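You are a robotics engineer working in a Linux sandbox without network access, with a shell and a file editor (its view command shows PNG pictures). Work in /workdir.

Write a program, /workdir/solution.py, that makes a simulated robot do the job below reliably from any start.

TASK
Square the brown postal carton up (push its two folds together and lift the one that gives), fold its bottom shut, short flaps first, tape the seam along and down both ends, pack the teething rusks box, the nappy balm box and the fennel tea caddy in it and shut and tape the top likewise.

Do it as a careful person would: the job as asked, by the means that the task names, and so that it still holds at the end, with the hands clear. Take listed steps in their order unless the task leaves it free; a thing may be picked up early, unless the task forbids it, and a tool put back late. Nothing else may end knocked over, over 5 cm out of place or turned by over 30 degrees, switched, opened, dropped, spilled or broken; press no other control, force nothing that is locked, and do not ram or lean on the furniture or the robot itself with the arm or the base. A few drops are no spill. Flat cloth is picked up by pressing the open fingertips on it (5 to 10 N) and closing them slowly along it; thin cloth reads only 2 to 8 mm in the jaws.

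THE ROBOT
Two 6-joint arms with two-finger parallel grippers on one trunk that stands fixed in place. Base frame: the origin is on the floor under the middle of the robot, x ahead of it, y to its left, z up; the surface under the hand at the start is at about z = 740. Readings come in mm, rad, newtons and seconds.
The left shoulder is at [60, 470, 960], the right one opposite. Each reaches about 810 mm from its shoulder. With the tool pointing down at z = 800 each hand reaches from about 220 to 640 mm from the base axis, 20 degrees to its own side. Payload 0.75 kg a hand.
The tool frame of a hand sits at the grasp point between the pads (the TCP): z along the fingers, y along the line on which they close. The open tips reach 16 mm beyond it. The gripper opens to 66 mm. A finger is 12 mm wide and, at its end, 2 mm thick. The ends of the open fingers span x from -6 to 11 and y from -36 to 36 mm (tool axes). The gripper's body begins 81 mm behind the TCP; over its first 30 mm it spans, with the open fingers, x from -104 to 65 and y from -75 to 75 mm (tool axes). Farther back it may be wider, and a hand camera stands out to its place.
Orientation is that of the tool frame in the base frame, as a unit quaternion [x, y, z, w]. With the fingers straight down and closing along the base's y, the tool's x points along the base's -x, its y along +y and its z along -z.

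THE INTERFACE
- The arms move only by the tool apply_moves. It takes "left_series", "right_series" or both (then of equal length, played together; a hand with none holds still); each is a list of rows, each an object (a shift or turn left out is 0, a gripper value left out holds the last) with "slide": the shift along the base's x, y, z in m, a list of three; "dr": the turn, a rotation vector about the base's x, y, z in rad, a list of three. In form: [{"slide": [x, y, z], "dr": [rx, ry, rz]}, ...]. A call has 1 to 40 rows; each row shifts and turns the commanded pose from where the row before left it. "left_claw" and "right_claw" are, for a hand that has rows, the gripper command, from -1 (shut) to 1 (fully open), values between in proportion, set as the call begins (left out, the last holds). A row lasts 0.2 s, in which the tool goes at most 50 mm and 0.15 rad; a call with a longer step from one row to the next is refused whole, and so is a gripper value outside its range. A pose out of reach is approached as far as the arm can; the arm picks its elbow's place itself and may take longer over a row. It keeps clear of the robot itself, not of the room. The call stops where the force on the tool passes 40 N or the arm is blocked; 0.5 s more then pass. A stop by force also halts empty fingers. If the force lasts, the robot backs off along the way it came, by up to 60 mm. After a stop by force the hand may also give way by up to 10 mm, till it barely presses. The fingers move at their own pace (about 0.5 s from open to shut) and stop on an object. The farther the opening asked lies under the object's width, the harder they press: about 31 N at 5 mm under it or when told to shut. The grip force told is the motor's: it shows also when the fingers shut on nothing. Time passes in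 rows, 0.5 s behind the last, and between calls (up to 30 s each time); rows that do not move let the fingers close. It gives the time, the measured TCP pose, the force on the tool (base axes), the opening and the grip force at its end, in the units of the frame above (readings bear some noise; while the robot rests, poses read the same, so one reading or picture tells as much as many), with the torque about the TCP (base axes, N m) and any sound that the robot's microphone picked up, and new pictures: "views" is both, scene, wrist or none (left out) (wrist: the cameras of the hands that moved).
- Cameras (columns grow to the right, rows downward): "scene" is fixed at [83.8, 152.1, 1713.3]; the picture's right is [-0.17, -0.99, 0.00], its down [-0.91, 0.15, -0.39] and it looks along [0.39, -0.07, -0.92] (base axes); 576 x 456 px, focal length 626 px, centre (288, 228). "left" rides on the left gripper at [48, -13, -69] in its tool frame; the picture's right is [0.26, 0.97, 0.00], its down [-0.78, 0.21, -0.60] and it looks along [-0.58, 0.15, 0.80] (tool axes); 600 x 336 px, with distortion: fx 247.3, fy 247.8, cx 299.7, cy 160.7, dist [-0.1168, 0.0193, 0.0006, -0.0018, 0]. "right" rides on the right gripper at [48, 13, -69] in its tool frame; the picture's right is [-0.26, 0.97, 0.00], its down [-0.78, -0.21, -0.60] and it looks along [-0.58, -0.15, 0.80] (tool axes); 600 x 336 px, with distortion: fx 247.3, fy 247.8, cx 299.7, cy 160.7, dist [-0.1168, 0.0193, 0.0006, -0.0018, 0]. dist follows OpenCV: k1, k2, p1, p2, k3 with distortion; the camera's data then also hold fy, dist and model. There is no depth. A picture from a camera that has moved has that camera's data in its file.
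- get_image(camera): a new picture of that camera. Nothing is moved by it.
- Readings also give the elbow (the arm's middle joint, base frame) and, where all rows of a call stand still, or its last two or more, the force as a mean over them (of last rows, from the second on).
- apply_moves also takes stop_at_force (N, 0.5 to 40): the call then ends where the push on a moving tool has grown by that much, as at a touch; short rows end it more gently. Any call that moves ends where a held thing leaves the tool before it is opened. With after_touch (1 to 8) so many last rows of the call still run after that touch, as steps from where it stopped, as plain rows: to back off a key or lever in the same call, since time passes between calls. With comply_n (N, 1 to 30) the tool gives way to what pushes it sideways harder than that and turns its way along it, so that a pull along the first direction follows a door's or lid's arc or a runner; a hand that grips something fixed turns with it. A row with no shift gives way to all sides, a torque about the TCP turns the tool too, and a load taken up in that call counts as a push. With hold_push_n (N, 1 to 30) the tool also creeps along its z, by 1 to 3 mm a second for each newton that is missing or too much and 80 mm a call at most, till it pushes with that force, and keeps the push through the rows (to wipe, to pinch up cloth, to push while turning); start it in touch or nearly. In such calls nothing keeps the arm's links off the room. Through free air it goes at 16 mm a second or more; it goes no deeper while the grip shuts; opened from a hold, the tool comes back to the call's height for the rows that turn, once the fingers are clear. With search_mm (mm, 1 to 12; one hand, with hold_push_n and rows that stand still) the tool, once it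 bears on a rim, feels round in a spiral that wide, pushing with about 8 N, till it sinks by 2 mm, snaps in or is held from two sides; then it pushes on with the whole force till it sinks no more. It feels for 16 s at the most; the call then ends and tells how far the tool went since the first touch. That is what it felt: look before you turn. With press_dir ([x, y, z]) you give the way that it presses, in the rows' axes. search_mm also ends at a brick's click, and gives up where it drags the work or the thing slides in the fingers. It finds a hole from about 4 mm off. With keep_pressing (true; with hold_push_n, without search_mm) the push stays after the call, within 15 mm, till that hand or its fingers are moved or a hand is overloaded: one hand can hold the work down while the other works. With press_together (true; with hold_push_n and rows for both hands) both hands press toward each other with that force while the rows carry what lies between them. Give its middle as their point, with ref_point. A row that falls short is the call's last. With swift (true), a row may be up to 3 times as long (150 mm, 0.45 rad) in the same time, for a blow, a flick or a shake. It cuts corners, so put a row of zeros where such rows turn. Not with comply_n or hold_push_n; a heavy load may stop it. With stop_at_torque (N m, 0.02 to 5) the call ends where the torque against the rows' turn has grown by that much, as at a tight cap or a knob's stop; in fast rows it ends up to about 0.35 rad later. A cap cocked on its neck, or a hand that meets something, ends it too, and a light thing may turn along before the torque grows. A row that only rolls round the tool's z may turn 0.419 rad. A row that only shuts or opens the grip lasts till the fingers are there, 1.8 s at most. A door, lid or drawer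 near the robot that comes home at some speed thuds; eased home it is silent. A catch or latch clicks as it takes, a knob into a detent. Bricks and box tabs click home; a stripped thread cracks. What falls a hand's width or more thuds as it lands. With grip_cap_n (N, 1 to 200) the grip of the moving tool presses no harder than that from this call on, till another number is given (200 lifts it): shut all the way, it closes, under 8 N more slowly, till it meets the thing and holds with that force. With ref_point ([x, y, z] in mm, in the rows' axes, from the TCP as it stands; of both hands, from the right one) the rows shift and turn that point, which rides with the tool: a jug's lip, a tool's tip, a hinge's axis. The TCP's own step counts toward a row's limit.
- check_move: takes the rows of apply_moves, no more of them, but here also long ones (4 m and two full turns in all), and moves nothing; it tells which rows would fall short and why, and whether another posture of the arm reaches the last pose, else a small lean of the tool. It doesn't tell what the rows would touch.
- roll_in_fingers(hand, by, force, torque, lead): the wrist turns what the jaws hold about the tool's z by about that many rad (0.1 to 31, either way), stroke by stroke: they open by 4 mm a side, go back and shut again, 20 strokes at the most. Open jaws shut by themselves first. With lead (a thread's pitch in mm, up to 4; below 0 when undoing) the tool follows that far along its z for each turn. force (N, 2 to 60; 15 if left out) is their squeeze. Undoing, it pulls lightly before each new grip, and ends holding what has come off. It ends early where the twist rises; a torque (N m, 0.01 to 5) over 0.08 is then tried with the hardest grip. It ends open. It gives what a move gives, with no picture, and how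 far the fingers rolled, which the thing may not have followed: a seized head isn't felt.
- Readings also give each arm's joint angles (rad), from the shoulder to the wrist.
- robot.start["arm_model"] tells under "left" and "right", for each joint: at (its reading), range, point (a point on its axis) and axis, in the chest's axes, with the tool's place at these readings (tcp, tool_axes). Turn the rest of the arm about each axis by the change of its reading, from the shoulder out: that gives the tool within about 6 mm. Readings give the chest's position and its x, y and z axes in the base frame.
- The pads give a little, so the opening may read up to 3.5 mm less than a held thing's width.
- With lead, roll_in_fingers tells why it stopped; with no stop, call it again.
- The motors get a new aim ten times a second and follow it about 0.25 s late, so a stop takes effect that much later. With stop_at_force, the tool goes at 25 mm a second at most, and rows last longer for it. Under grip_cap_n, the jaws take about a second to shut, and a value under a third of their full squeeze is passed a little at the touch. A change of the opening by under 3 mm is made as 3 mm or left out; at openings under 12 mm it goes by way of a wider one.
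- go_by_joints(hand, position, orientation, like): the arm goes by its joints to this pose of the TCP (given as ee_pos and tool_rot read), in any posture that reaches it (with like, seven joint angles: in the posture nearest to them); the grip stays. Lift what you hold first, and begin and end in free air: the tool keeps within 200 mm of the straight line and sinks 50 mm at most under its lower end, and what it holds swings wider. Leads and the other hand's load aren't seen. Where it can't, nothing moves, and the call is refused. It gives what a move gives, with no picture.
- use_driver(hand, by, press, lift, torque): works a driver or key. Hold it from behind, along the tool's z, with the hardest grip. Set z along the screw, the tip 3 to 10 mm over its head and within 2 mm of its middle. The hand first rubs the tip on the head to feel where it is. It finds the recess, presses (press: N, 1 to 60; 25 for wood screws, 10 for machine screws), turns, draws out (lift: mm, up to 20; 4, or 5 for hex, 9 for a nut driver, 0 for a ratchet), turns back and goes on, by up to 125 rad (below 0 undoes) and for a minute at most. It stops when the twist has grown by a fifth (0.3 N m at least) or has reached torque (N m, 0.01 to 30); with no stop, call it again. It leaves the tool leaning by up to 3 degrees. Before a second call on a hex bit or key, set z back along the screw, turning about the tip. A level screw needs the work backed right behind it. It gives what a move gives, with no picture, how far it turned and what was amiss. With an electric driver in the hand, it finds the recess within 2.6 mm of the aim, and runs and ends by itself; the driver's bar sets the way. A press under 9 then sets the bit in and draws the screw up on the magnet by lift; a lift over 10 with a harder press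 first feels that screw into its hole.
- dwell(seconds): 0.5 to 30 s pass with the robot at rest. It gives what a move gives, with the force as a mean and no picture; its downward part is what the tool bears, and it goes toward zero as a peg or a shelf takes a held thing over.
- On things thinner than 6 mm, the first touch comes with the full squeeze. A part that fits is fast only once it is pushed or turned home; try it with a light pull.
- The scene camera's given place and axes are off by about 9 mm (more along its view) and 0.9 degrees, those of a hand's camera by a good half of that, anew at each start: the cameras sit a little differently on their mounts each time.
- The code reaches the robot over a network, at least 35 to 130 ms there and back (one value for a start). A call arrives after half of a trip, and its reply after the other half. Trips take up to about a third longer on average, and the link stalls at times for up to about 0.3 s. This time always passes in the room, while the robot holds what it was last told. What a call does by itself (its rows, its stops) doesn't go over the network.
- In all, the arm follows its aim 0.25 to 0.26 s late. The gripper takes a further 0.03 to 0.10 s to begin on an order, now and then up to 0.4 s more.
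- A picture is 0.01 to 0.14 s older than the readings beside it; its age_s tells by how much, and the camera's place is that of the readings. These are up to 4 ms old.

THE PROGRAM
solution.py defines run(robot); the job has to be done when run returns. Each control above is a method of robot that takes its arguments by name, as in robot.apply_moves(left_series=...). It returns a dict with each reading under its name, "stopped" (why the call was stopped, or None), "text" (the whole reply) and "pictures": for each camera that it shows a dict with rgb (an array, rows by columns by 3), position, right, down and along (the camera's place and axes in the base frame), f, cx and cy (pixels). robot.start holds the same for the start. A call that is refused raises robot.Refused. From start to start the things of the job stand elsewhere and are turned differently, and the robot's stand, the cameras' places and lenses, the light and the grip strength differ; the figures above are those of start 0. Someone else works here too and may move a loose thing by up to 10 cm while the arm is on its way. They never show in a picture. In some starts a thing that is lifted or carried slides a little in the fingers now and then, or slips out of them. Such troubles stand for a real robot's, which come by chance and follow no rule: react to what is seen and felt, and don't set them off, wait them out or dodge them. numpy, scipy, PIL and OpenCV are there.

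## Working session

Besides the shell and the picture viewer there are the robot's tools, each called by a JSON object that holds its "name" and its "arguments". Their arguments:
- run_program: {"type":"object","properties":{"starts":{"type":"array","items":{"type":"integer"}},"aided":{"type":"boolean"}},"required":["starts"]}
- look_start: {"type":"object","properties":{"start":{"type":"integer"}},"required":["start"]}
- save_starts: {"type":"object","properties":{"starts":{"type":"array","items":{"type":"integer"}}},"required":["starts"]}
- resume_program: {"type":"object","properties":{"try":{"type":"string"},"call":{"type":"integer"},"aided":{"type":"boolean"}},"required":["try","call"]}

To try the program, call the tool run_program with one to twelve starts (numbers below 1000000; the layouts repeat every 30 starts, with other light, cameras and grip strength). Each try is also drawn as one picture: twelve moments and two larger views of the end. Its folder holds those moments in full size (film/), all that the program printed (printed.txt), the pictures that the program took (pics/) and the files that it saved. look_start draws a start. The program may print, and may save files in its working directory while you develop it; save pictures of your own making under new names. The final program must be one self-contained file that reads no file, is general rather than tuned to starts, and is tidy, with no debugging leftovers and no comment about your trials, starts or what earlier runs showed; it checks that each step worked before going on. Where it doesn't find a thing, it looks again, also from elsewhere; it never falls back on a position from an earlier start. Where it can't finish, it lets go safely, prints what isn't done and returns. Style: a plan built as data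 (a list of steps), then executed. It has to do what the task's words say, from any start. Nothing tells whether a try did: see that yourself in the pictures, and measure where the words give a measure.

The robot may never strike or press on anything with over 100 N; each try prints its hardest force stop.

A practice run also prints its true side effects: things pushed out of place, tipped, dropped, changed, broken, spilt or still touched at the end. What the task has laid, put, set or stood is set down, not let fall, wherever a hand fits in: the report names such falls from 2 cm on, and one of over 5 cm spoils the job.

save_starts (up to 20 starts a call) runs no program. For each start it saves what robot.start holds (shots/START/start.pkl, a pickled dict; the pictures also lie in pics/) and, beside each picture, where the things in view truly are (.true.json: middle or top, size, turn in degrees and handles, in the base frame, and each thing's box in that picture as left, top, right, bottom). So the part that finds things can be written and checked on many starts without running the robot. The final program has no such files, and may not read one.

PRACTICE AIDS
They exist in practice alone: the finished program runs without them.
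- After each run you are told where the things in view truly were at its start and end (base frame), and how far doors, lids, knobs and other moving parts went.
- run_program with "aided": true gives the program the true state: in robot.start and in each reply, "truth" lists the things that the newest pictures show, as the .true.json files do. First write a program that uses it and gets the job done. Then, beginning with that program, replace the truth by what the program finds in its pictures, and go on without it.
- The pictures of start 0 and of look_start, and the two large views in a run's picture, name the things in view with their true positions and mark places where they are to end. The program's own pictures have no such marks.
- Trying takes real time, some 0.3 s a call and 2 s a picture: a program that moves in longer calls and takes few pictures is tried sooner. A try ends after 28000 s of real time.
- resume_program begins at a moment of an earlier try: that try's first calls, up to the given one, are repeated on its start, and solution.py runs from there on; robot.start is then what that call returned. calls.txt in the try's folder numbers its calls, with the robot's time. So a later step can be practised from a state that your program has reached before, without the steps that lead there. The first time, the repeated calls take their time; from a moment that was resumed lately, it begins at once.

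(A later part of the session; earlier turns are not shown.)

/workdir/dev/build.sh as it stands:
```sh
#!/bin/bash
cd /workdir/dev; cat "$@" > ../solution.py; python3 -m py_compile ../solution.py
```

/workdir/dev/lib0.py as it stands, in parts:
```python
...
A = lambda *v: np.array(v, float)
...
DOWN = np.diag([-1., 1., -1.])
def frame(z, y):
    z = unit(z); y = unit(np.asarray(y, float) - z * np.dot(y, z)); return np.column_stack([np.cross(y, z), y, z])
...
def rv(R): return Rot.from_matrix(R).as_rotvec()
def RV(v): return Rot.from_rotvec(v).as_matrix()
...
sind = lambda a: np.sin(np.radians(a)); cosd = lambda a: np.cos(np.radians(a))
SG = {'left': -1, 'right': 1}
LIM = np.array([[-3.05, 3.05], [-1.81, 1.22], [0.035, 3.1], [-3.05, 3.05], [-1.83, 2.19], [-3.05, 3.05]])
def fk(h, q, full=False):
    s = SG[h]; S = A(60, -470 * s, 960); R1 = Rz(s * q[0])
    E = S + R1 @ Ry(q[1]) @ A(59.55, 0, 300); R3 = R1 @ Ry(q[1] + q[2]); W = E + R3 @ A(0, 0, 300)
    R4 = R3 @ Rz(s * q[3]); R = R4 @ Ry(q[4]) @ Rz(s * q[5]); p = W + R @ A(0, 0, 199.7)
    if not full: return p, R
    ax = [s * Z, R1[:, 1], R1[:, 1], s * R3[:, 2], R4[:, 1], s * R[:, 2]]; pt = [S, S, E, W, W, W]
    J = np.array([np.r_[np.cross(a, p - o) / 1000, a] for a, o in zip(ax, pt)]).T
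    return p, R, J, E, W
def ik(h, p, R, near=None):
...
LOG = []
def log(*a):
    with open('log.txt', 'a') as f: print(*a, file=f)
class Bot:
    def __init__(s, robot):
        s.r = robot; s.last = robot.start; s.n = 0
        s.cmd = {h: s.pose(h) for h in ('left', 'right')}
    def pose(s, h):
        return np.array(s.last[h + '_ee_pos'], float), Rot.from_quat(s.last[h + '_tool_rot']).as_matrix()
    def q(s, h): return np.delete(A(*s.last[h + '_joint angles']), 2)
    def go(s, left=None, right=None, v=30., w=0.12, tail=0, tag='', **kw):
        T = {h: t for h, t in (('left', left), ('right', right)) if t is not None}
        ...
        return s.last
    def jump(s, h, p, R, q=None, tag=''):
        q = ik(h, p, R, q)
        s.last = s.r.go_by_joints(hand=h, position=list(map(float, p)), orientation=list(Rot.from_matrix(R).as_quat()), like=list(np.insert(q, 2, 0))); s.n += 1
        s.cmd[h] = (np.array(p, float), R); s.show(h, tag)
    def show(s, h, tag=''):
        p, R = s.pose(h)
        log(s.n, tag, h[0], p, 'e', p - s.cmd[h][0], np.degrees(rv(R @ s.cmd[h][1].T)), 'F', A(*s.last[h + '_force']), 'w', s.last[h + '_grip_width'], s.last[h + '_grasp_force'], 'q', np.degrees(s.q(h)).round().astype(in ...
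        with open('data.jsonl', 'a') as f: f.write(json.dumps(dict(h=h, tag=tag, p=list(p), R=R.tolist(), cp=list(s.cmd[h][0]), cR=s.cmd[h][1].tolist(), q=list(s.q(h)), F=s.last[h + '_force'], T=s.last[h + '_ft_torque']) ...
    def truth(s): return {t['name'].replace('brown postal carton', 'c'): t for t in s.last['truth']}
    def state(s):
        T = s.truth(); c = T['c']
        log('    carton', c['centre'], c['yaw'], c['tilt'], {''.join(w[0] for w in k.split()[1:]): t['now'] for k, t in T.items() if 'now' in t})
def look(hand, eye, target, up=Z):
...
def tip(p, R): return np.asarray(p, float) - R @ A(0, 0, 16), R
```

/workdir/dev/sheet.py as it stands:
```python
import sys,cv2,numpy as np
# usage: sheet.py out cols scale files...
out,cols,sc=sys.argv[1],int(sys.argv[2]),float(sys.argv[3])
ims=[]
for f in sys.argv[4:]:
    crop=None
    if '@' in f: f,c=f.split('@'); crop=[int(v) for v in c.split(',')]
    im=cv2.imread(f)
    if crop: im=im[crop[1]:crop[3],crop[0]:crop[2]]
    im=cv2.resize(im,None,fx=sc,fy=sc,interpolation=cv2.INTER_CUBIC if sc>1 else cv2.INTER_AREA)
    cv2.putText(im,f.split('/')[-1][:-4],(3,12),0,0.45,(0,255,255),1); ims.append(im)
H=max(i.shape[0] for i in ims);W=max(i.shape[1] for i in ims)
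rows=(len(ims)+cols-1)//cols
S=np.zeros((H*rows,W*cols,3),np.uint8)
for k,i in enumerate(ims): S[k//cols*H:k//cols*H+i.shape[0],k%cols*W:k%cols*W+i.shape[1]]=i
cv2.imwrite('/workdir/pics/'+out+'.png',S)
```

```bash
cd /workdir/runs/005_start0; cat log.txt | cut -c1-190; ls pics/*png | tr '\n' ' '; python3 /workdir/dev/sheet.py a 3 0.8 $(ls pics/*left.png | sed -n 2,4p) $(ls pics/*right.png | sed -n 2,4p)
```

```text
1  l [ 330.2  349.6 1004.1] e [ 0.2 -0.4  4.1] [-0.1  0.  -0.2] F [ 0.4 -0.2  2.6] w 0.0 24.0 q [ 24 -11 113   0  78  24]
1  r [ 330.5 -330.1  955.9] e [ 0.5 -0.1  5.9] [ 0.5  0.7 -0.2] F [8.5 4.1 0.5] w 0.0 24.9 q [ 27  -6 118   1  69  27]
2  l [452.  103.3 811.8] e [-1.8  5.1 -3.5] [0.2 1.1 0.4] F [-8.6  5.8  1.3] w 0.0 24.5 q [ 38  41  77  18  55 -67]
3  l [456.1  97.1 766.7] e [ 2.3 -1.1 16.4] [-1.1  0.2  0.2] F [-6.7  8.  22.7] w 0.0 24.0 q [ 38  47  77  20  49 -70]
4  l [453.7 103.6 767.3] e [ -2.7 -19.5  17. ] [-2.3 -0.8 -1.2] F [  8.7 -10.2  12.7] w 0.0 24.2 q [ 37  45  80  22  46 -74]
5  l [450.2 126.5 839. ] e [ -6.2   3.4 -16.3] [ 0.9  2.5 -0.3] F [ 1.  -0.3 -6.5] w 0.0 24.5 q [ 36  37  79  18  59 -69]
    carton [445.0, 50.0, 742.0] -95.0 0 {'lw': 2.0, 'lbf': 0.0, 'ltf': 0.0, 'fbf': 0.1, 'ftf': 0.1, 'bw': 178.0, 'bbf': 0.0, 'btf': 0.0}
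6  l [453.1 201.  804.1] e [ -4.9   2.8 -10.4] [ 0.5  2.  -0.4] F [10.5 -4.6 -4.6] w 43.2 0.1 q [ 25  34  96  33  49 -92]
6  r [ 411.9 -264.1  822.5] e [-5.7 -1.2  7. ] [0.1 2.  0.5] F [-7.4 -3.   1.6] w 43.2 0.0 q [ 23  21 111  21  44 -76]
7  l [456.4 199.9 758.9] e [-1.6  1.7  9.4] [-0.7  0.7 -0.4] F [-11.2   6.9  18.8] w 41.7 0.1 q [ 24  39  96  38  43 -99]
7  r [ 416.4 -259.   762.3] e [-1.2  3.9 11.8] [0.8 0.9 1.5] F [-0.7  1.2  7.9] w 43.2 0.0 q [ 24  30 111  26  35 -83]
8  l [463.3 194.3 758.9] e [ 7.3 18.   6.4] [-0.4  0.9  2.1] F [-9.8 12.8 15.6] w 42.3 0.1 q [ 25  40  94  37  42 -95]
8  r [ 415.2 -243.2  759.8] e [-4.3 -2.2  6.3] [0.4 1.7 0.3] F [-7.3 -4.3  2.2] w 43.2 0.0 q [ 26  31 109  25  36 -79]
    carton [446.0, 52.0, 742.0] -95.0 0 {'rw': 2.0, 'lw': 2.0, 'rbf': -0.0, 'bw': 178.0, 'rtf': -0.0, 'ltf': 0.0, 'lbf': 0.0, 'bbf': 0.0, 'btf': 0.0}
9 5 r [ 410.7 -242.9  761.3] e [-9.  -3.5 -5. ] [-0.3  3.2  0.3] F [-0.9 -0.1 -6. ] w 43.2 0.0 q [ 26  31 109  23  37 -77]
    carton [446.0, 52.0, 742.0] -95.0 0 {'rw': 2.0, 'lw': 2.0, 'rbf': -0.0, 'bw': 178.0, 'rtf': -0.0, 'ltf': 0.0, 'lbf': 0.0, 'bbf': 0.0, 'btf': 0.0}
10 10 r [ 410.7 -242.2  771.4] e [-9.2 -4.7 -5.6] [-0.3  3.2  0.1] F [-0.6 -0.4 -7.2] w 43.2 0.1 q [ 26  30 109  23  39 -76]
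    carton [446.0, 53.0, 744.0] -95.0 1 {'rw': 2.0, 'lw': 2.0, 'rbf': -0.0, 'bw': 178.0, 'rtf': -0.0, 'ltf': 0.0, 'lbf': 0.0, 'bbf': 0.0, 'btf': 0.0}
11 20 r [ 412.7 -234.7  792.3] e [-7.8 -4.9 -5.3] [-0.4  3.3  0.3] F [ 1.3 -0.1 -7.8] w 43.2 0.1 q [ 27  28 107  21  42 -73]
    carton [446.0, 59.0, 751.0] -95.0 4 {'rw': 2.0, 'lw': 2.0, 'rbf': -0.0, 'bw': 178.0, 'ltf': 0.0, 'rtf': -0.0, 'lbf': 0.0, 'bbf': 0.0, 'ftf': 0.1}
12 35 r [ 416.1 -213.3  827.3] e [-6.2 -3.9 -5.7] [-0.4  3.1  0.3] F [-0.3  0.1 -7.3] w 43.2 0.0 q [ 30  25 103  18  48 -67]
    carton [449.0, 64.0, 745.0] -94.0 2 {'lw': 2.0, 'rw': 2.0, 'ltf': 0.1, 'bw': 178.0, 'lbf': 0.1, 'rbf': -0.0, 'rtf': -0.0, 'bbf': 0.2, 'ftf': -0.0}
13 50 r [ 418.9 -183.1  859.9] e [-6.  -3.6 -5.8] [-0.5  3.1  0.4] F [-0.2 -0.4 -5.9] w 43.2 0.1 q [ 33  25  97  16  54 -61]
    carton [449.0, 64.0, 745.0] -94.0 2 {'lw': 2.0, 'rw': 2.0, 'ltf': 0.1, 'lbf': 0.1, 'bw': 178.0, 'ftf': -0.0, 'bbf': 0.2, 'rtf': -0.0, 'fbf': 0.0, 'btf': 0.2}
14 70 r [ 425.8 -131.1  901.2] e [-3.6 -2.5  6. ] [0.2 1.9 0.5] F [-8.4 -7.3 -0.6] w 43.2 0.0 q [ 38  26  85  14  61 -53]
    carton [449.0, 64.0, 745.0] -94.0 2 {'lw': 2.0, 'ltf': 0.1, 'lbf': 0.1, 'bw': 178.0, 'ftf': -0.0, 'rw': 2.0, 'fbf': 0.0, 'bbf': 0.2, 'btf': 0.2, 'rtf': -0.0}
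15 90 r [431.7 -72.9 908.7] e [-2.7 -2.2  3.2] [-0.   2.   0.4] F [-9.4 -9.8 -0.1] w 43.2 0.0 q [ 43  34  70  12  67 -47]
    carton [449.0, 64.0, 745.0] -94.0 2 {'lw': 2.0, 'ltf': 0.1, 'lbf': 0.1, 'ftf': -0.0, 'bw': 178.0, 'fbf': 0.0, 'rw': 2.0, 'bbf': 0.2, 'btf': 0.2, 'rtf': -0.0}
16  r [ 422.  -191.6  913.8] e [-1.7  1.6 -1.7] [-0.4  2.6  0.4] F [11.5  7.8 -1.5] w 43.2 0.1 q [ 32  19  94  15  61 -60]
    carton [449.0, 64.0, 745.0] -94.0 2 {'lw': 2.0, 'ltf': 0.1, 'lbf': 0.1, 'ftf': -0.0, 'fbf': 0.0, 'rw': 2.0, 'bw': 178.0, 'bbf': 0.2, 'rtf': -0.0, 'btf': 0.2}
17  r [ 421.6 -192.   914.2] e [-2.1  1.2 -1.3] [-0.3  2.5  0.4] F [ 8.1  5.4 -2. ] w 43.2 0.0 q [ 32  19  94  15  61 -60]
    carton [449.0, 64.0, 745.0] -94.0 2 {'lw': 2.0, 'ltf': 0.1, 'lbf': 0.1, 'ftf': -0.0, 'fbf': -0.0, 'rw': 2.0, 'bw': 178.0, 'bbf': 0.2, 'rtf': -0.0, 'btf': 0.2}
pics/000_left.png pics/000_right.png pics/000_scene.png pics/001_scene.png pics/006_scene.png pics/008_left.png pics/008_right.png pics/008_scene.png pics/009_left.png pics/009_right.png pics/009_scene.png pics/010_scene.png pics/011_right.png pics/011_scene.png pics/012_scene.png pics/013_scene.png pics/014_right.png pics/014_scene.png pics/015_scene.png pics/016_scene.png pics/017_right.png pics/017_scene.png pics/018_scene.png 
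```

View /workdir/pics/a.png

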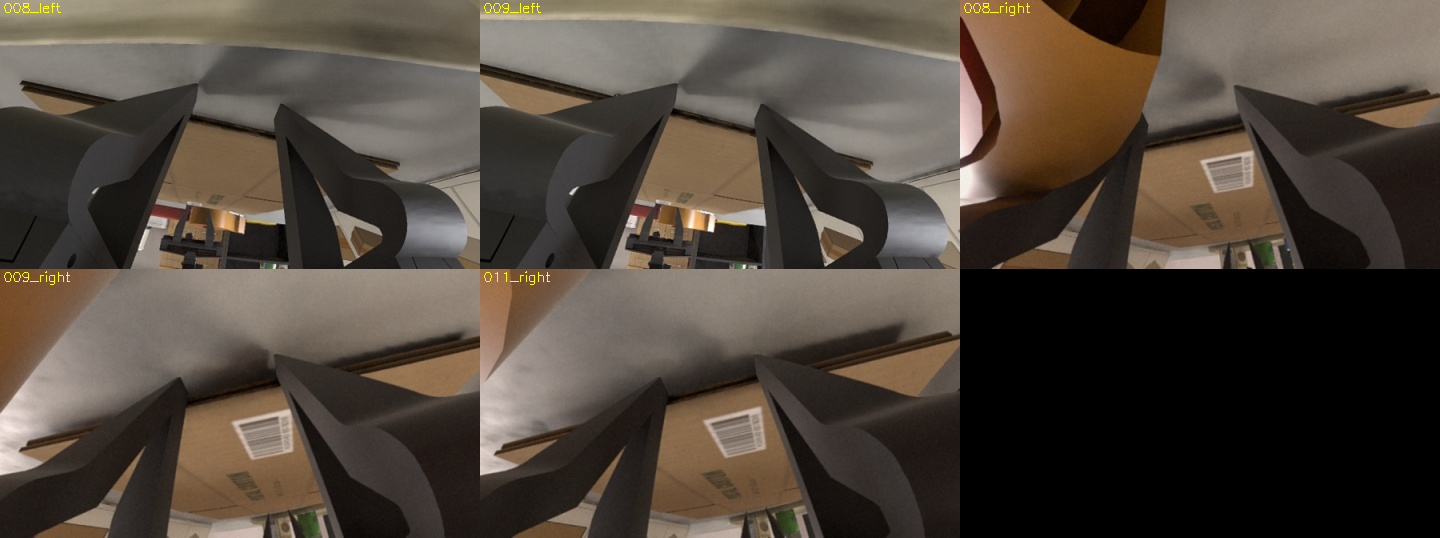

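```bash
cd /workdir/dev; cat > e1.py <<'EOF'
def run(robot):
    b = Bot(robot); rng = np.random.default_rng(int(robot.start['left_ee_pos'][0]))
    b.go(left=([330, 350, 1000], DOWN), right=([330, -330, 1000], DOWN))
    for i in range(60):
        T = {}
        for h in SG:
            while True:
                s = SG[h]
                if i % 3 == 0: p = A(rng.uniform(250, 520), -s * rng.uniform(170, 400), rng.uniform(930, 1100)); R = RV(rng.normal(size=3) * 0.35) @ DOWN
                else: p = b.cmd[h][0] + rng.normal(size=3) * (4 if i % 3 == 1 else 12); R = RV(rng.normal(size=3) * 0.02) @ b.cmd[h][1]
                q = ik(h, p, R)
                if q is not None and 0.4 < q[4] < 1.9 and abs(q[3]) < 1.5 and q[2] > 0.6 and q[2] < 2.6: break
            T[h] = (p, R)
        b.go(**T, tail=3 * (i % 2))
EOF
./build.sh lib0.py e1.py
```

```text
(no output)
```

{"name": "run_program", "arguments": {"starts": [0,1], "aided": true}}

```text
start 0: the program ran to its end; ended at 99 s after 61 calls; force stops 0; side effects: none; picture: runs/006_start0/film.png
truly, at the start (base frame, mm): brown postal carton middle [447.0, 34.0, 742.0], turned -96.0 degrees; teething rusks box middle [491.0, 326.0, 779.0], turned -80.0 degrees; brown postal carton inside top [403.0, 39.0, 828.0], turned -96.0 degrees; nappy balm box middle [319.0, 297.0, 761.0], turned -76.0 degrees; fennel tea caddy middle [405.0, 312.0, 780.0], turned -80.0 degrees; brown postal carton back bottom flap middle [337.0, -125.0, 752.0], turned to 0.0 degrees (shut 90.0, open 0.0); brown postal carton front bottom flap middle [354.0, 44.0, 742.0], turned to 0.0 degrees (shut 90.0, open 0.0); brown postal carton back wall middle [430.0, -135.0, 752.0], turned to 178.0 degrees (shut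 90.0, open 0.0); brown postal carton left bottom flap middle [361.0, 78.0, 749.0], turned to 0.0 degrees (shut 90.0, open 0.0); brown postal carton left wall middle [451.0, 69.0, 749.0], turned to 2.0 degrees (shut 90.0, open 0.0); brown postal carton back top flap middle [524.0, -144.0, 752.0], turned to 0.0 degrees (shut 90.0, open 0.0); brown postal carton front top flap middle [541.0, 25.0, 742.0], turned to 0.0 degrees (shut 90.0, open 0.0); brown postal carton left top flap middle [540.0, 61.0, 749.0], turned to 0.0 degrees (shut 90.0, open 0.0); cream goods tray middle [407.0, 312.0, 747.0], turned -80.0 degrees; red tape gun middle [412.0, -336.0, 769.0], turned 5.0 degrees; postal carton leaflet middle [751.0, 47.0, 873.0], turned -89.0 degrees
truly, at the end (base frame, mm): brown postal carton middle [447.0, 34.0, 742.0], turned -96.0 degrees; teething rusks box middle [491.0, 326.0, 779.0], turned -80.0 degrees; brown postal carton inside top [403.0, 39.0, 828.0], turned -96.0 degrees; nappy balm box middle [319.0, 297.0, 761.0], turned -76.0 degrees; fennel tea caddy middle [405.0, 312.0, 780.0], turned -80.0 degrees; red tape gun middle [412.0, -336.0, 769.0], turned 5.0 degrees; cream goods tray middle [407.0, 312.0, 747.0], turned -80.0 degrees; brown postal carton left bottom flap middle [361.0, 78.0, 749.0], turned to 0.0 degrees (shut 90.0, open 0.0); brown postal carton right wall middle [427.0, -170.0, 745.0], turned to 2.0 degrees (shut 90.0, open 0.0); brown postal carton front bottom flap middle [354.0, 44.0, 742.0], turned to 0.0 degrees (shut 90.0, open 0.0); brown postal carton back wall middle [430.0, -135.0, 752.0], turned to 178.0 degrees (shut 90.0, open 0.0); brown postal carton back bottom flap middle [337.0, -125.0, 752.0], turned to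 0.0 degrees (shut 90.0, open 0.0); brown postal carton left wall middle [451.0, 69.0, 749.0], turned to 2.0 degrees (shut 90.0, open 0.0); brown postal carton back top flap middle [524.0, -144.0, 752.0], turned to 0.0 degrees (shut 90.0, open 0.0)
truly, parts that move: brown postal carton back bottom flap turns from 90 (shut) to 0 (open) degrees: 0 at the start, 0 to 0 on the way, 0 at the end; brown postal carton front bottom flap turns from 90 (shut) to 0 (open) degrees: 0 at the start, 0 to 0 on the way, 0 at the end; brown postal carton back wall turns from 90 (shut) to 0 (open) degrees: 178 at the start, 178 to 178 on the way, 178 at the end; brown postal carton left bottom flap turns from 90 (shut) to 0 (open) degrees: 0 at the start, 0 to 0 on the way, 0 at the end; brown postal carton left wall turns from 90 (shut) to 0 (open) degrees: 2 at the start, 2 to 2 on the way, 2 at the end; brown postal carton back top flap turns from 90 (shut) to 0 (open) degrees: 0 at the start, 0 to 0 on the way, 0 at the end; brown postal carton front top flap turns from 90 (shut) to 0 (open) degrees: 0 at the start, 0 to 0 on the way, 0 at the end; brown postal carton left top flap turns from 90 (shut) to 0 (open) degrees: 0 at the start, 0 to 0 on the way, 0 at the end

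start 1: the program ran to its end; ended at 99 s after 61 calls; force stops 0; side effects: none; picture: runs/006_start1/film.png
truly, at the start (base frame, mm): brown postal carton middle [381.0, 5.0, 742.0], turned -86.0 degrees; teething rusks box middle [516.0, 367.0, 779.0], turned -68.0 degrees; brown postal carton inside top [337.0, 2.0, 828.0], turned -86.0 degrees; nappy balm box middle [354.0, 302.0, 761.0], turned -64.0 degrees; fennel tea caddy middle [436.0, 334.0, 780.0], turned -68.0 degrees; brown postal carton left bottom flap middle [289.0, 34.0, 749.0], turned to 0.0 degrees (shut 90.0, open 0.0); brown postal carton front bottom flap middle [288.0, -1.0, 742.0], turned to 0.0 degrees (shut 90.0, open 0.0); brown postal carton left wall middle [379.0, 40.0, 749.0], turned to 2.0 degrees (shut 90.0, open 0.0); brown postal carton back bottom flap middle [300.0, -171.0, 752.0], turned to 0.0 degrees (shut 90.0, open 0.0); brown postal carton back wall middle [393.0, -164.0, 752.0], turned to 178.0 degrees (shut 90.0, open 0.0); brown postal carton left top flap middle [468.0, 47.0, 749.0], turned to 0.0 degrees (shut 90.0, open 0.0); brown postal carton front top flap middle [475.0, 12.0, 742.0], turned to 0.0 degrees (shut 90.0, open 0.0); cream goods tray middle [437.0, 335.0, 747.0], turned -68.0 degrees; brown postal carton back top flap middle [487.0, -158.0, 752.0], turned to 0.0 degrees (shut 90.0, open 0.0)
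truly, at the end (base frame, mm): brown postal carton middle [381.0, 5.0, 742.0], turned -86.0 degrees; teething rusks box middle [516.0, 367.0, 779.0], turned -68.0 degrees; brown postal carton inside top [337.0, 2.0, 828.0], turned -86.0 degrees; nappy balm box middle [354.0, 302.0, 761.0], turned -64.0 degrees; fennel tea caddy middle [436.0, 334.0, 780.0], turned -68.0 degrees; brown postal carton back top flap middle [487.0, -158.0, 752.0], turned to 0.0 degrees (shut 90.0, open 0.0); brown postal carton back wall middle [393.0, -164.0, 752.0], turned to 178.0 degrees (shut 90.0, open 0.0); red tape gun middle [466.0, -395.0, 769.0], turned 27.0 degrees; brown postal carton back bottom flap middle [300.0, -171.0, 752.0], turned to 0.0 degrees (shut 90.0, open 0.0); cream goods tray middle [437.0, 335.0, 747.0], turned -68.0 degrees; brown postal carton left bottom flap middle [289.0, 34.0, 749.0], turned to 0.0 degrees (shut 90.0, open 0.0); brown postal carton front top flap middle [475.0, 12.0, 742.0], turned to 0.0 degrees (shut 90.0, open 0.0); brown postal carton left wall middle [379.0, 40.0, 749.0], turned to 2.0 degrees (shut 90.0, open 0.0); brown postal carton left top flap middle [468.0, 47.0, 749.0], turned to 0.0 degrees (shut 90.0, open 0.0); brown postal carton front bottom flap middle [288.0, -1.0, 742.0], turned to 0.0 degrees (shut 90.0, open 0.0)
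truly, parts that move: brown postal carton left bottom flap turns from 90 (shut) to 0 (open) degrees: 0 at the start, 0 to 0 on the way, 0 at the end; brown postal carton front bottom flap turns from 90 (shut) to 0 (open) degrees: 0 at the start, 0 to 0 on the way, 0 at the end; brown postal carton left wall turns from 90 (shut) to 0 (open) degrees: 2 at the start, 2 to 2 on the way, 2 at the end; brown postal carton back bottom flap turns from 90 (shut) to 0 (open) degrees: 0 at the start, 0 to 0 on the way, 0 at the end; brown postal carton back wall turns from 90 (shut) to 0 (open) degrees: 178 at the start, 178 to 178 on the way, 178 at the end; brown postal carton left top flap turns from 90 (shut) to 0 (open) degrees: 0 at the start, 0 to 0 on the way, 0 at the end; brown postal carton front top flap turns from 90 (shut) to 0 (open) degrees: 0 at the start, 0 to 0 on the way, 0 at the end; brown postal carton back top flap turns from 90 (shut) to 0 (open) degrees: 0 at the start, 0 to 0 on the way, 0 at the end
```

```bash
cd /workdir/dev; cat > fitk.py <<'EOF'
exec(open('/workdir/dev/lib0.py').read())
import sys
np.set_printoptions(precision=2, suppress=True, linewidth=200)
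S=np.full((2*260,6*260,3),255,np.uint8)
for ri,run in enumerate(sys.argv[1:]):
  D=[json.loads(l) for l in open(f'/workdir/runs/{run}/data.jsonl')]
  for hi,h in enumerate(SG):
    E=[];Tq=[];DQ=[];prev=None
    for d in D:
        if d['h']!=h: continue
        q=ik(h,A(*d['p']),np.array(d['R']),np.array(d['q'])); qc=ik(h,A(*d['cp']),np.array(d['cR']),q)
        J=fk(h,q,True)[2]; t=J.T@np.r_[d['F'],d['T']]
        if prev is not None: E.append(q-qc);Tq.append(t);DQ.append(q-prev)
        prev=q
    E=np.array(E);Tq=np.array(Tq);DQ=np.array(DQ)
    print(run,h)
    for j in range(6):
        k,c=np.polyfit(E[:,j],Tq[:,j],1); big=np.abs(DQ[:,j])>0.02
        pos=big&(DQ[:,j]>0);neg=big&(DQ[:,j]<0)
        print('  j',j,'K %.1f c %.2f res %.2f'%(k,c,np.std(Tq[:,j]-k*E[:,j]-c)),'lag+ %.2f(%.2f) lag- %.2f(%.2f)'%tuple(np.degrees([E[pos,j].mean(),E[pos,j].std(),E[neg,j].mean(),E[neg,j].std()])),'tq+ %.2f(%.2f) tq- %.2f(%.2f)'%(Tq[pos,j].mean(),Tq[pos,j].std(),Tq[neg,j].mean(),Tq[neg,j].std()))
EOF
python3 fitk.py 006_start0 006_start1
```

```text
006_start0 left
  j 0 K -18.3 c -0.07 res 0.46 lag+ -0.10(0.22) lag- -0.05(0.15) tq+ -0.22(0.41) tq- 0.09(0.40)
  j 1 K 13.1 c 0.24 res 0.66 lag+ -0.24(0.39) lag- 0.64(0.43) tq+ 0.33(0.62) tq- 0.31(0.56)
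  j 2 K 119.7 c 0.38 res 1.95 lag+ -0.22(0.46) lag- 0.18(0.60) tq+ -1.86(1.60) tq- 2.38(0.91)
  j 3 K 0.3 c 0.08 res 0.18 lag+ -0.22(0.56) lag- -0.00(0.39) tq+ 0.02(0.18) tq- 0.17(0.16)
  j 4 K 0.4 c 0.19 res 1.46 lag+ 0.07(0.37) lag- 0.23(0.36) tq+ 0.83(1.08) tq- 0.16(1.46)
  j 5 K 0.5 c 0.01 res 0.04 lag+ 0.04(0.53) lag- 0.04(0.48) tq+ -0.01(0.04) tq- 0.02(0.04)
006_start0 right
  j 0 K -11.0 c -0.08 res 0.60 lag+ -0.42(0.38) lag- -0.21(0.38) tq+ -0.18(0.59) tq- -0.12(0.49)
  j 1 K -1.3 c 0.21 res 0.68 lag+ -0.64(0.59) lag- 0.25(0.69) tq+ 0.49(0.60) tq- 0.19(0.60)
  j 2 K 145.1 c 1.91 res 1.79 lag+ -1.26(0.53) lag- -0.25(0.49) tq+ -2.36(1.25) tq- 2.67(0.61)
  j 3 K -4.9 c 0.05 res 0.27 lag+ 0.10(0.67) lag- 0.76(0.61) tq+ 0.11(0.28) tq- -0.04(0.27)
  j 4 K -44.4 c 0.36 res 1.45 lag+ 0.74(0.60) lag- 0.83(0.55) tq+ 1.21(0.90) tq- -0.83(1.34)
  j 5 K -0.8 c -0.00 res 0.03 lag+ -0.34(0.96) lag- 0.45(0.97) tq+ 0.01(0.03) tq- -0.01(0.04)
006_start1 left
  j 0 K 24.9 c 0.03 res 0.49 lag+ -0.15(0.33) lag- -0.09(0.31) tq+ -0.01(0.38) tq- 0.17(0.60)
  j 1 K -10.0 c 0.15 res 0.67 lag+ -0.67(0.28) lag- 0.36(0.52) tq+ 0.64(0.54) tq- -0.06(0.47)
  j 2 K 232.4 c -2.08 res 1.40 lag+ 0.00(0.23) lag- 1.02(0.36) tq+ -2.74(0.77) tq- 2.81(0.68)
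  j 3 K 4.4 c -0.02 res 0.23 lag+ -0.08(0.41) lag- 0.33(0.45) tq+ -0.04(0.27) tq- 0.03(0.22)
  j 4 K -87.4 c -0.43 res 1.42 lag+ -0.48(0.24) lag- 0.09(0.24) tq+ 1.07(1.02) tq- -1.15(1.16)
  j 5 K 0.7 c 0.00 res 0.03 lag+ -0.32(0.42) lag- -0.19(0.54) tq+ -0.01(0.03) tq- 0.01(0.03)
006_start1 right
  j 0 K -11.5 c -0.09 res 0.54 lag+ -0.11(0.25) lag- 0.01(0.20) tq+ -0.19(0.39) tq- -0.03(0.63)
  j 1 K 12.7 c 0.32 res 0.72 lag+ -0.54(0.33) lag- 0.64(0.63) tq+ 0.41(0.56) tq- 0.21(0.54)
  j 2 K 141.6 c 1.56 res 1.68 lag+ -0.87(0.41) lag- -0.26(0.56) tq+ -2.15(1.27) tq- 2.20(0.93)
  j 3 K -0.3 c 0.02 res 0.26 lag+ 0.43(0.39) lag- 0.82(0.45) tq+ 0.03(0.31) tq- 0.07(0.22)
  j 4 K -70.2 c 0.85 res 1.30 lag+ 0.46(0.47) lag- 0.90(0.31) tq+ 0.69(1.11) tq- -1.10(1.16)
  j 5 K -0.0 c 0.01 res 0.03 lag+ -0.36(0.79) lag- 0.24(0.85) tq+ 0.01(0.03) tq- 0.01(0.04)
```

```bash
cd /workdir/dev; cat > fitk.py <<'EOF'
exec(open('/workdir/dev/lib0.py').read())
import sys
from scipy.optimize import least_squares
np.set_printoptions(precision=2, suppress=True, linewidth=200)
S=np.full((4*200,6*200,3),255,np.uint8); row=0
for ri,run in enumerate(sys.argv[1:]):
  D=[json.loads(l) for l in open(f'/workdir/runs/{run}/data.jsonl')]
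  for hi,h in enumerate(SG):
    Dh=[d for d in D if d['h']==h]
    Q=np.array([ik(h,A(*d['p']),np.array(d['R']),np.array(d['q'])) for d in Dh])
    Js=[fk(h,q,True)[2] for q in Q]
    Tq=np.array([J.T@np.r_[d['F'],d['T']] for J,d in zip(Js,Dh)])
    sg=np.sign(np.diff(Q,axis=0,prepend=Q[:1])); big=np.abs(np.diff(Q,axis=0,prepend=Q[:1]))>0.02
    def err(x): return np.degrees(np.array([q-ik(h,A(*d['cp'])+x[:3],np.array(d['cR'])@RV(x[3:6]/100),q) for q,d in zip(Q,Dh)]))
    def res(x): return ((err(x)+sg*x[6:12]-x[12:15]@np.eye(6)[[1,2,4]])*big).ravel()
    x=least_squares(res,np.zeros(15),loss='soft_l1',f_scale=0.2).x; E=err(x)
    print(run,h,x[:6],'lag',x[6:12],'sag',x[12:],'res',np.std(res(x).reshape(-1,6),axis=0))
    for j in range(6):
        cv2.rectangle(S,(j*200,row*200),(j*200+199,row*200+199),(0,0,0))
        for i in range(len(Q)): cv2.circle(S,(int(j*200+100+E[i,j]*70),int(row*200+100-Tq[i,j]*[60,60,22,150,40,700][j])),2,(0,0,255) if sg[i,j]>0 else (255,0,0),-1 if i%2 else 1)
    row+=1
cv2.imwrite('/workdir/pics/a.png',S)
EOF
python3 fitk.py 006_start0 006_start1
```

```text
006_start0 left [ 1.9   0.05  5.81  0.47 -1.44 -0.04] lag [0.06 0.47 0.23 0.27 0.1  0.18] sag [ 0.59  0.6  -0.1 ] res [0.11 0.19 0.35 0.13 0.24 0.14]
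006_start0 right [ 1.53  0.5  12.09 -1.88 -1.34  0.26] lag [0.14 0.43 0.52 0.29 0.12 0.13] sag [ 0.53  0.58 -0.12] res [0.12 0.28 0.22 0.21 0.2  0.26]
006_start1 left [-0.72  1.46  6.88  0.83 -1.26 -0.  ] lag [0.13 0.56 0.52 0.27 0.31 0.18] sag [ 0.8   0.75 -0.54] res [0.12 0.26 0.22 0.13 0.16 0.21]
006_start1 right [-0.58  1.56  9.68 -1.55 -0.43  0.06] lag [0.08 0.48 0.4  0.18 0.21 0.23] sag [ 0.53  0.63 -0.24] res [0.11 0.18 0.19 0.19 0.17 0.21]
```

View /workdir/pics/a.png

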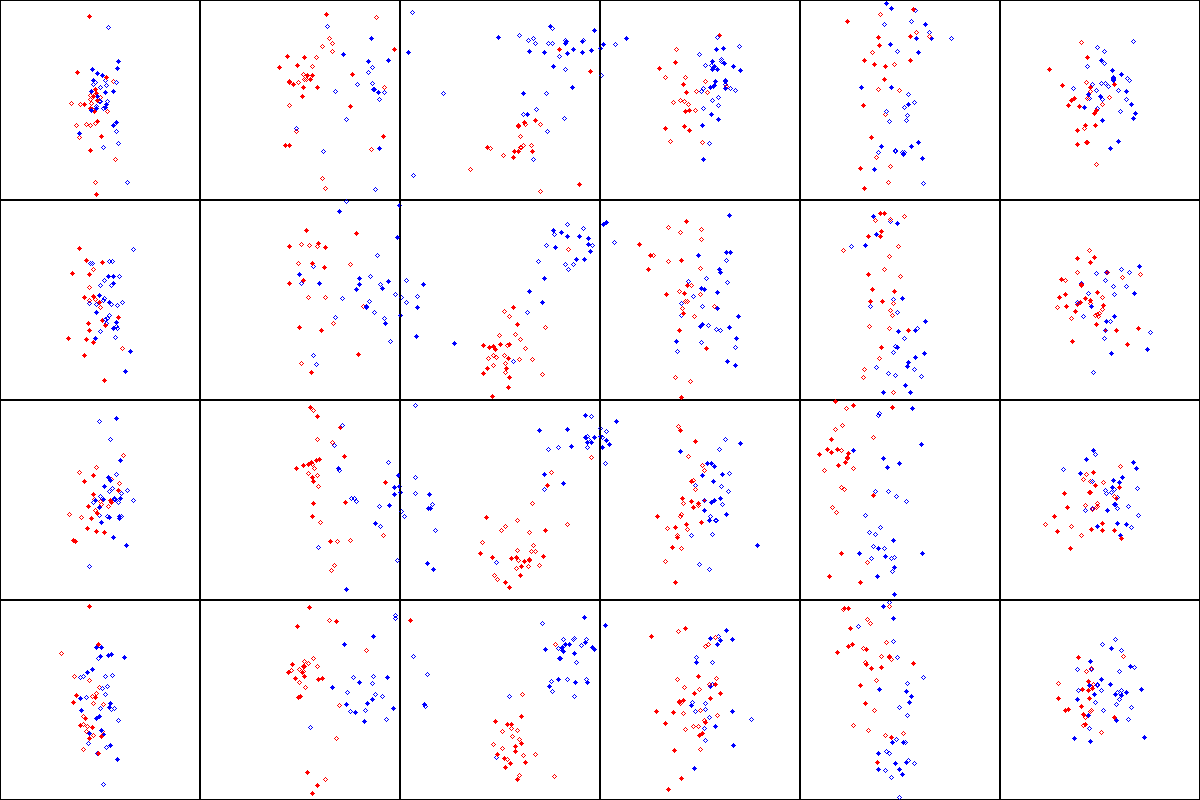

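```bash
cd /workdir/dev; python3 - <<'EOF'
s=open('lib0.py').read()
a=s.index('class Bot:'); b=s.index('    def jump(')
new='''LAG = np.radians([0.1, 0.48, 0.42, 0.25, 0.2, 0.18])
class Bot:
    def __init__(s, robot):
        s.r = robot; s.last = robot.start; s.n = 0
        s.cmd = {h: s.pose(h) for h in SG}; s.aim = dict(s.cmd); s.way = {h: np.zeros(6) for h in SG}
    def pose(s, h):
        return np.array(s.last[h + '_ee_pos'], float), Rot.from_quat(s.last[h + '_tool_rot']).as_matrix()
    def q(s, h): return np.delete(A(*s.last[h + '_joint angles']), 2)
    def sync(s, h):
        q = ik(h, *s.pose(h), s.q(h))
        s.aim[h] = fk(h, (s.q(h) if q is None else q) + LAG * s.way[h])
    def go(s, left=None, right=None, v=30., w=0.11, tail=0, tag='', free='', comp=True, **kw):
        T = {h: t for h, t in (('left', left), ('right', right)) if t is not None}
        T = {h: (t if isinstance(t, list) else [t]) for h, t in T.items()}
        rows = {h: [] for h in T}; cm = {h: [] for h in T}; start = dict(s.cmd)
        for k in range(max(len(t) for t in T.values())):
            d = {}; P0 = dict(s.cmd)
            for h in T:
                p0, R0 = s.cmd[h]
                p1, R1 = T[h][min(k, len(T[h]) - 1)]
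                p1 = p0 if p1 is None else np.array(p1, float); R1 = R0 if R1 is None else R1
                d[h] = (p1 - p0, rv(R1 @ R0.T)); s.cmd[h] = (p1, R1)
            n = int(np.ceil(max(max(np.linalg.norm(a) / v, np.linalg.norm(b) / w, 1) for a, b in d.values())))
            for h in T:
                cm[h] += [(P0[h][0] + d[h][0] * i / n, RV(d[h][1] * i / n) @ P0[h][1]) for i in range(1, n + 1)]
        for h in T:
            q = ik(h, *start[h], s.q(h)); bad = False
            if q is None: q = s.q(h)
            for p, R in cm[h]:
                q1 = ik(h, p, R, q)
                if q1 is None: log('!! reach', tag, h, p); raise RuntimeError('reach ' + tag)
                if not bad and ((q1 < LIM[:, 0]).any() or (q1 > LIM[:, 1]).any() or np.abs(q1 - q).max() > 0.5): log('!! joints', tag, h, p, np.degrees(q), np.degrees(q1)); bad = True
                s.way[h] = np.clip(s.way[h] + (q1 - q) / np.radians(0.15), -1, 1); q = q1
                pa, Ra = fk(h, q + LAG * s.way[h]) if comp else (p, R)
                dp, dr = pa - s.aim[h][0], rv(Ra @ s.aim[h][1].T)
                dp *= min(1, 49 / (np.linalg.norm(dp) + 1e-9)); dr *= min(1, 0.148 / (np.linalg.norm(dr) + 1e-9))
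                s.aim[h] = (s.aim[h][0] + dp, RV(dr) @ s.aim[h][1])
                rows[h].append({'slide': list(dp / 1000), 'dr': list(dr)})
            rows[h] += [{'slide': [0, 0, 0]}] * tail
        n = len(rows[h]); views = kw.pop('views', None)
        for i in range(0, n, 40):
            k2 = dict(kw)
            if views and i + 40 >= n: k2['views'] = views
            s.last = s.r.apply_moves(**{h + '_series': rows[h][i:i + 40] for h in T}, **k2); s.n += 1
            if s.last['stopped']: log('STOP', s.last['stopped']); break
        for k in s.last:
            if not any(w in k for w in ('left', 'right', 'chest', 'text', 'time_s', 'stopped', 'truth', 'pictures')) or 'short' in k: log('  >>', k, s.last[k])
        for h in T:
            s.show(h, tag)
            if h[0] in free: s.sync(h)
            if s.last['stopped']: s.sync(h); s.cmd[h] = s.pose(h)
        return s.last
'''
s=s[:a]+new+s[b:]
s=s.replace("s.cmd[h] = (np.array(p, float), R); s.show(h, tag)","s.cmd[h] = (np.array(p, float), R); s.way[h] = np.sign(s.q(h) - q0); s.show(h, tag); s.sync(h)").replace("q = ik(h, p, R, q)\n        s.last = s.r.go_by","q = ik(h, p, R, q); q0 = s.q(h)\n        s.last = s.r.go_by")
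s=s.replace("'F', A(*s.last[h + '_force']), 'w', s.last[h + '_grip_width'], s.last[h + '_grasp_force'], 'q', np.degrees(s.q(h)).round().astype(int))","'F', A(*s.last[h + '_force']).round().astype(int), 'w', s.last[h + '_grip_width'], 'q', np.degrees(s.q(h)).round().astype(int))")
s=s.replace("log(s.n, tag, h[0], p, 'e', p - s.cmd[h][0], np.degrees(rv(R @ s.cmd[h][1].T))","log(s.n, tag, h[0], p.round().astype(int), 'e', p - s.cmd[h][0], '%.1f' % np.degrees(np.linalg.norm(rv(R @ s.cmd[h][1].T)))")
s=s.replace("{''.join(w[0] for w in k.split()[1:]): t['now'] for k, t in T.items() if 'now' in t})","' '.join(sorted(''.join(w[0] for w in k.split()[1:]) + ':%.0f' % t['now'] for k, t in T.items() if 'now' in t)))")
s=s.replace("def log(*a):\n    with open('log.txt', 'a') as f: print(*a, file=f)","def log(*a):\n    with open('log.txt', 'a') as f: f.write(' '.join(' '.join(str(x) for x in a).split()).replace('[ ', '[') + '\\n')")
open('lib0.py','w').write(s)
EOF
cat > e2.py <<'EOF'
def run(robot):
    b = Bot(robot)
    b.go(left=([330, 350, 1000], DOWN), right=([330, -330, 950], DOWN), views='scene', left_claw=-1, right_claw=-1, free='lr')
    c = b.truth()['c']; C = A(*c['centre'][:2], 740); u = A(cosd(c['yaw']), sind(c['yaw']), 0); v = np.cross(Z, u)
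    Rl = frame(-Z * cosd(8) + u * sind(8), -u); Rr = frame(-Z * cosd(5) - u * sind(5), -u)
    L = C - 120 * u; H = C + 120 * u
    b.go(left=tip(L - 14 * u + 80 * Z, Rl), right=tip(H + 182 * u + 80 * Z, Rr), free='lr')
    b.go(left=tip(L - 14 * u + 25 * Z, Rl), right=tip(H + 182 * u + 25 * Z, Rr), free='lr', v=12)
    b.go(left=tip(L - 14 * u - 6 * Z, Rl), right=tip(H + 182 * u - 6 * Z, Rr), v=6, tail=2, views='both')
    b.go(left=tip(L - 14 * u + 3 * Z, Rl), right=tip(H + 182 * u + 3 * Z, Rr), v=4, tail=2)
    b.go(left=tip(L + 4 * u + 3 * Z, Rl), right=tip(H + 162 * u + 3 * Z, Rr), v=4, tail=2, views='both'); b.state()
    for th in [4, 7, 10, 15, 20, 35]:
        P = H + 170 * (u * cosd(th) + Z * sind(th))
        b.go(right=tip(P - 8 * u - 5 * Z, Rr), left=(None, None), v=4, views='both' if th in (10, 20) else None, tag=str(th)); b.state()
    b.go(right=(None, None), views='both'); b.state()
EOF
./build.sh lib0.py e2.py
```

```text
(no output)
```

{"name": "run_program", "arguments": {"starts": [0], "aided": true}}

```text
start 0: the program ran to its end; ended at 22 s after 13 calls; force stops 0; side effects: parcel back is still touched; parcel left is still touched; picture: runs/007_start0/film.png
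truly, at the start (base frame, mm): brown postal carton middle [447.0, 34.0, 742.0], turned -96.0 degrees; teething rusks box middle [491.0, 326.0, 779.0], turned -80.0 degrees; brown postal carton inside top [403.0, 39.0, 828.0], turned -96.0 degrees; nappy balm box middle [319.0, 297.0, 761.0], turned -76.0 degrees; fennel tea caddy middle [405.0, 312.0, 780.0], turned -80.0 degrees; brown postal carton back bottom flap middle [337.0, -125.0, 752.0], turned to 0.0 degrees (shut 90.0, open 0.0); brown postal carton front bottom flap middle [354.0, 44.0, 742.0], turned to 0.0 degrees (shut 90.0, open 0.0); brown postal carton back wall middle [430.0, -135.0, 752.0], turned to 178.0 degrees (shut 90.0, open 0.0); brown postal carton left bottom flap middle [361.0, 78.0, 749.0], turned to 0.0 degrees (shut 90.0, open 0.0); brown postal carton left wall middle [451.0, 69.0, 749.0], turned to 2.0 degrees (shut 90.0, open 0.0); brown postal carton back top flap middle [524.0, -144.0, 752.0], turned to 0.0 degrees (shut 90.0, open 0.0); brown postal carton front top flap middle [541.0, 25.0, 742.0], turned to 0.0 degrees (shut 90.0, open 0.0); brown postal carton left top flap middle [540.0, 61.0, 749.0], turned to 0.0 degrees (shut 90.0, open 0.0); cream goods tray middle [407.0, 312.0, 747.0], turned -80.0 degrees; red tape gun middle [412.0, -336.0, 769.0], turned 5.0 degrees; postal carton leaflet middle [751.0, 47.0, 873.0], turned -89.0 degrees
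truly, at the end (base frame, mm): brown postal carton middle [455.0, 43.0, 765.0], turned -95.0 degrees; teething rusks box middle [491.0, 326.0, 779.0], turned -80.0 degrees; brown postal carton inside top [412.0, 65.0, 850.0], turned -95.0 degrees; nappy balm box middle [319.0, 297.0, 761.0], turned -76.0 degrees; fennel tea caddy middle [405.0, 312.0, 780.0], turned -80.0 degrees; brown postal carton left wall middle [459.0, 79.0, 765.0], turned to 2.0 degrees (shut 90.0, open 0.0); brown postal carton right wall middle [436.0, -156.0, 809.0], turned to 2.0 degrees (shut 90.0, open 0.0); brown postal carton left top flap middle [548.0, 70.0, 765.0], turned to 0.0 degrees (shut 90.0, open 0.0); brown postal carton left bottom flap middle [369.0, 87.0, 765.0], turned to 0.0 degrees (shut 90.0, open 0.0); brown postal carton back wall middle [439.0, -121.0, 809.0], turned to 178.0 degrees (shut 90.0, open 0.0); red tape gun middle [418.0, -357.0, 769.0], turned 0.0 degrees; brown postal carton front top flap middle [549.0, 34.0, 765.0], turned to 0.0 degrees (shut 90.0, open 0.0); brown postal carton front bottom flap middle [362.0, 52.0, 765.0], turned to 0.0 degrees (shut 90.0, open 0.0); brown postal carton back top flap middle [533.0, -130.0, 809.0], turned to 0.0 degrees (shut 90.0, open 0.0); brown postal carton back bottom flap middle [346.0, -112.0, 809.0], turned to 0.0 degrees (shut 90.0, open 0.0); cream goods tray middle [407.0, 312.0, 747.0], turned -80.0 degrees
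truly, parts that move: brown postal carton back bottom flap turns from 90 (shut) to 0 (open) degrees: 0 at the start, 0 to 0 on the way, 0 at the end; brown postal carton front bottom flap turns from 90 (shut) to 0 (open) degrees: 0 at the start, 0 to 0 on the way, 0 at the end; brown postal carton back wall turns from 90 (shut) to 0 (open) degrees: 178 at the start, 178 to 178 on the way, 178 at the end; brown postal carton left bottom flap turns from 90 (shut) to 0 (open) degrees: 0 at the start, 0 to 0 on the way, 0 at the end; brown postal carton left wall turns from 90 (shut) to 0 (open) degrees: 2 at the start, 2 to 2 on the way, 2 at the end; brown postal carton back top flap turns from 90 (shut) to 0 (open) degrees: 0 at the start, 0 to 0 on the way, 0 at the end; brown postal carton front top flap turns from 90 (shut) to 0 (open) degrees: 0 at the start, 0 to 0 on the way, 0 at the end; brown postal carton left top flap turns from 90 (shut) to 0 (open) degrees: 0 at the start, 0 to 0 on the way, 0 at the end
```

```bash
cd /workdir/runs/007_start0; cat log.txt | cut -c1-150; python3 /workdir/dev/sheet.py a 3 0.8 $(ls pics/*left.png | sed -n 2,4p) $(ls pics/*right.png | sed -n 2,4p) $(ls pics/*scene.png | sed -n '3p;4p;7p' | sed 's/$/@0,60,576,400/')
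```

```text
1 l [329 350 1000] e [-1.3 -0.5 -0.1] 0.4 F [0 0 3] w 0.0 q [24 -11 113 0 78 24]
1 r [329 -330 957] e [-1.4 -0.3 6.6] 0.6 F [8 4 1] w 0.0 q [27 -7 118 1 69 27]
2 l [459 171 831] e [-2.5 1.9 -4.5] 0.6 F [-8 5 1] w 0.0 q [34 35 84 8 58 24]
2 r [414 -268 832] e [-1.5 -0.8 -3.7] 0.2 F [-7 -5 2] w 0.0 q [28 21 108 6 49 30]
3 l [460 171 781] e [-1.5 1.6 -0. ] 0.3 F [1 -1 3] w 0.0 q [34 41 84 9 52 23]
3 r [414 -262 786] e [-1.6 5.3 5.2] 1.1 F [2 2 7] w 0.0 q [28 27 109 7 41 29]
4 l [460 172 756] e [-1.3 2.2 5.8] 0.6 F [-16 11 19] w 0.0 q [34 43 84 9 50 22]
4 r [415 -269 756] e [-0.3 -1.4 5.9] 0.3 F [-8 -2 27] w 0.0 q [27 31 109 7 37 28]
5 l [460 172 756] e [-1.6 2.1 -2.7] 0.7 F [3 -2 -2] w 0.0 q [34 43 84 9 50 22]
5 r [414 -269 756] e [-1.1 -1.4 -2.5] 0.5 F [3 5 1] w 0.0 q [28 31 109 7 37 28]
6 l [463 155 759] e [3.4 3.4 -0. ] 0.5 F [-8 8 4] w 0.0 q [36 45 81 8 51 24]
6 r [420 -263 756] e [2.9 -15.2 -2.7] 1.9 F [-13 -11 12] w 0.0 q [28 32 106 6 40 31]
carton [447.0, 32.0, 742.0] -96.0 0 bbf:0 btf:0 bw:178 fbf:0 ftf:0 lbf:0 ltf:0 lw:2
7 4 l [463 156 759] e [3.8 4.6 -0. ] 0.6 F [-8 8 5] w 0.0 q [35 45 81 8 51 24]
7 4 r [420 -262 757] e [2.8 -14.5 -5.5] 1.9 F [-4 -7 -3] w 0.0 q [28 32 106 6 40 31]
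carton [448.0, 33.0, 742.0] -96.0 0 bbf:0 btf:0 bw:178 fbf:0 ftf:0 lbf:0 ltf:0 lw:2
8 7 l [464 157 759] e [4.5 5.2 -0.2] 0.6 F [-8 8 3] w 0.0 q [35 45 81 8 51 24]
8 7 r [419 -261 761] e [1.6 -14.1 -10.3] 2.1 F [2 -3 -7] w 0.0 q [28 32 106 5 41 32]
carton [448.0, 34.0, 743.0] -96.0 1 bbf:0 btf:0 bw:178 fbf:0 ftf:0 lbf:0 ltf:0 lw:2
9 10 l [464 157 759] e [4.8 5.6 -0.2] 0.6 F [-6 8 4] w 0.0 q [35 45 81 8 51 24]
9 10 r [420 -260 770] e [2.1 -14.8 -10.1] 2.0 F [2 -4 -7] w 0.0 q [29 31 106 5 42 32]
carton [448.0, 34.0, 746.0] -96.0 2 bbf:0 btf:0 bw:178 fbf:0 ftf:0 lbf:0 ltf:0 lw:2
10 15 l [464 158 759] e [5. 6. -0.1] 0.7 F [-6 6 4] w 0.0 q [35 45 81 8 51 24]
10 15 r [420 -259 784] e [2.4 -16.8 -11.2] 2.2 F [-1 -5 -6] w 0.0 q [29 29 105 5 45 33]
carton [449.0, 35.0, 750.0] -96.0 4 bbf:0 btf:0 bw:178 fbf:0 ftf:0 lbf:0 ltf:0 lw:2
11 20 l [465 158 759] e [5.4 6.6 -0.1] 0.6 F [-5 6 4] w 0.0 q [35 45 81 8 51 24]
11 20 r [422 -257 798] e [3.7 -19.4 -11.5] 2.3 F [0 -6 -7] w 0.0 q [29 28 104 4 47 33]
carton [450.0, 36.0, 754.0] -96.0 6 bbf:0 btf:0 bw:178 fbf:0 ftf:0 lbf:0 ltf:0 lw:2
12 35 l [469 164 759] e [10. 12.8 -0.1] 1.3 F [-4 8 5] w 0.0 q [34 45 81 8 51 24]
12 35 r [430 -244 837] e [9.4 -27. -11.5] 3.0 F [0 -10 -5] w 0.0 q [30 25 99 3 54 36]
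carton [455.0, 43.0, 765.0] -95.0 11 bbf:0 btf:0 bw:178 fbf:0 ftf:0 lbf:0 ltf:0 lw:2
13 r [430 -244 837] e [9.4 -26.8 -11.2] 3.1 F [0 -10 -6] w 0.0 q [30 25 99 3 54 36]
carton [455.0, 43.0, 765.0] -95.0 11 bbf:0 btf:0 bw:178 fbf:0 ftf:0 lbf:0 ltf:0 lw:2 rw:2
```

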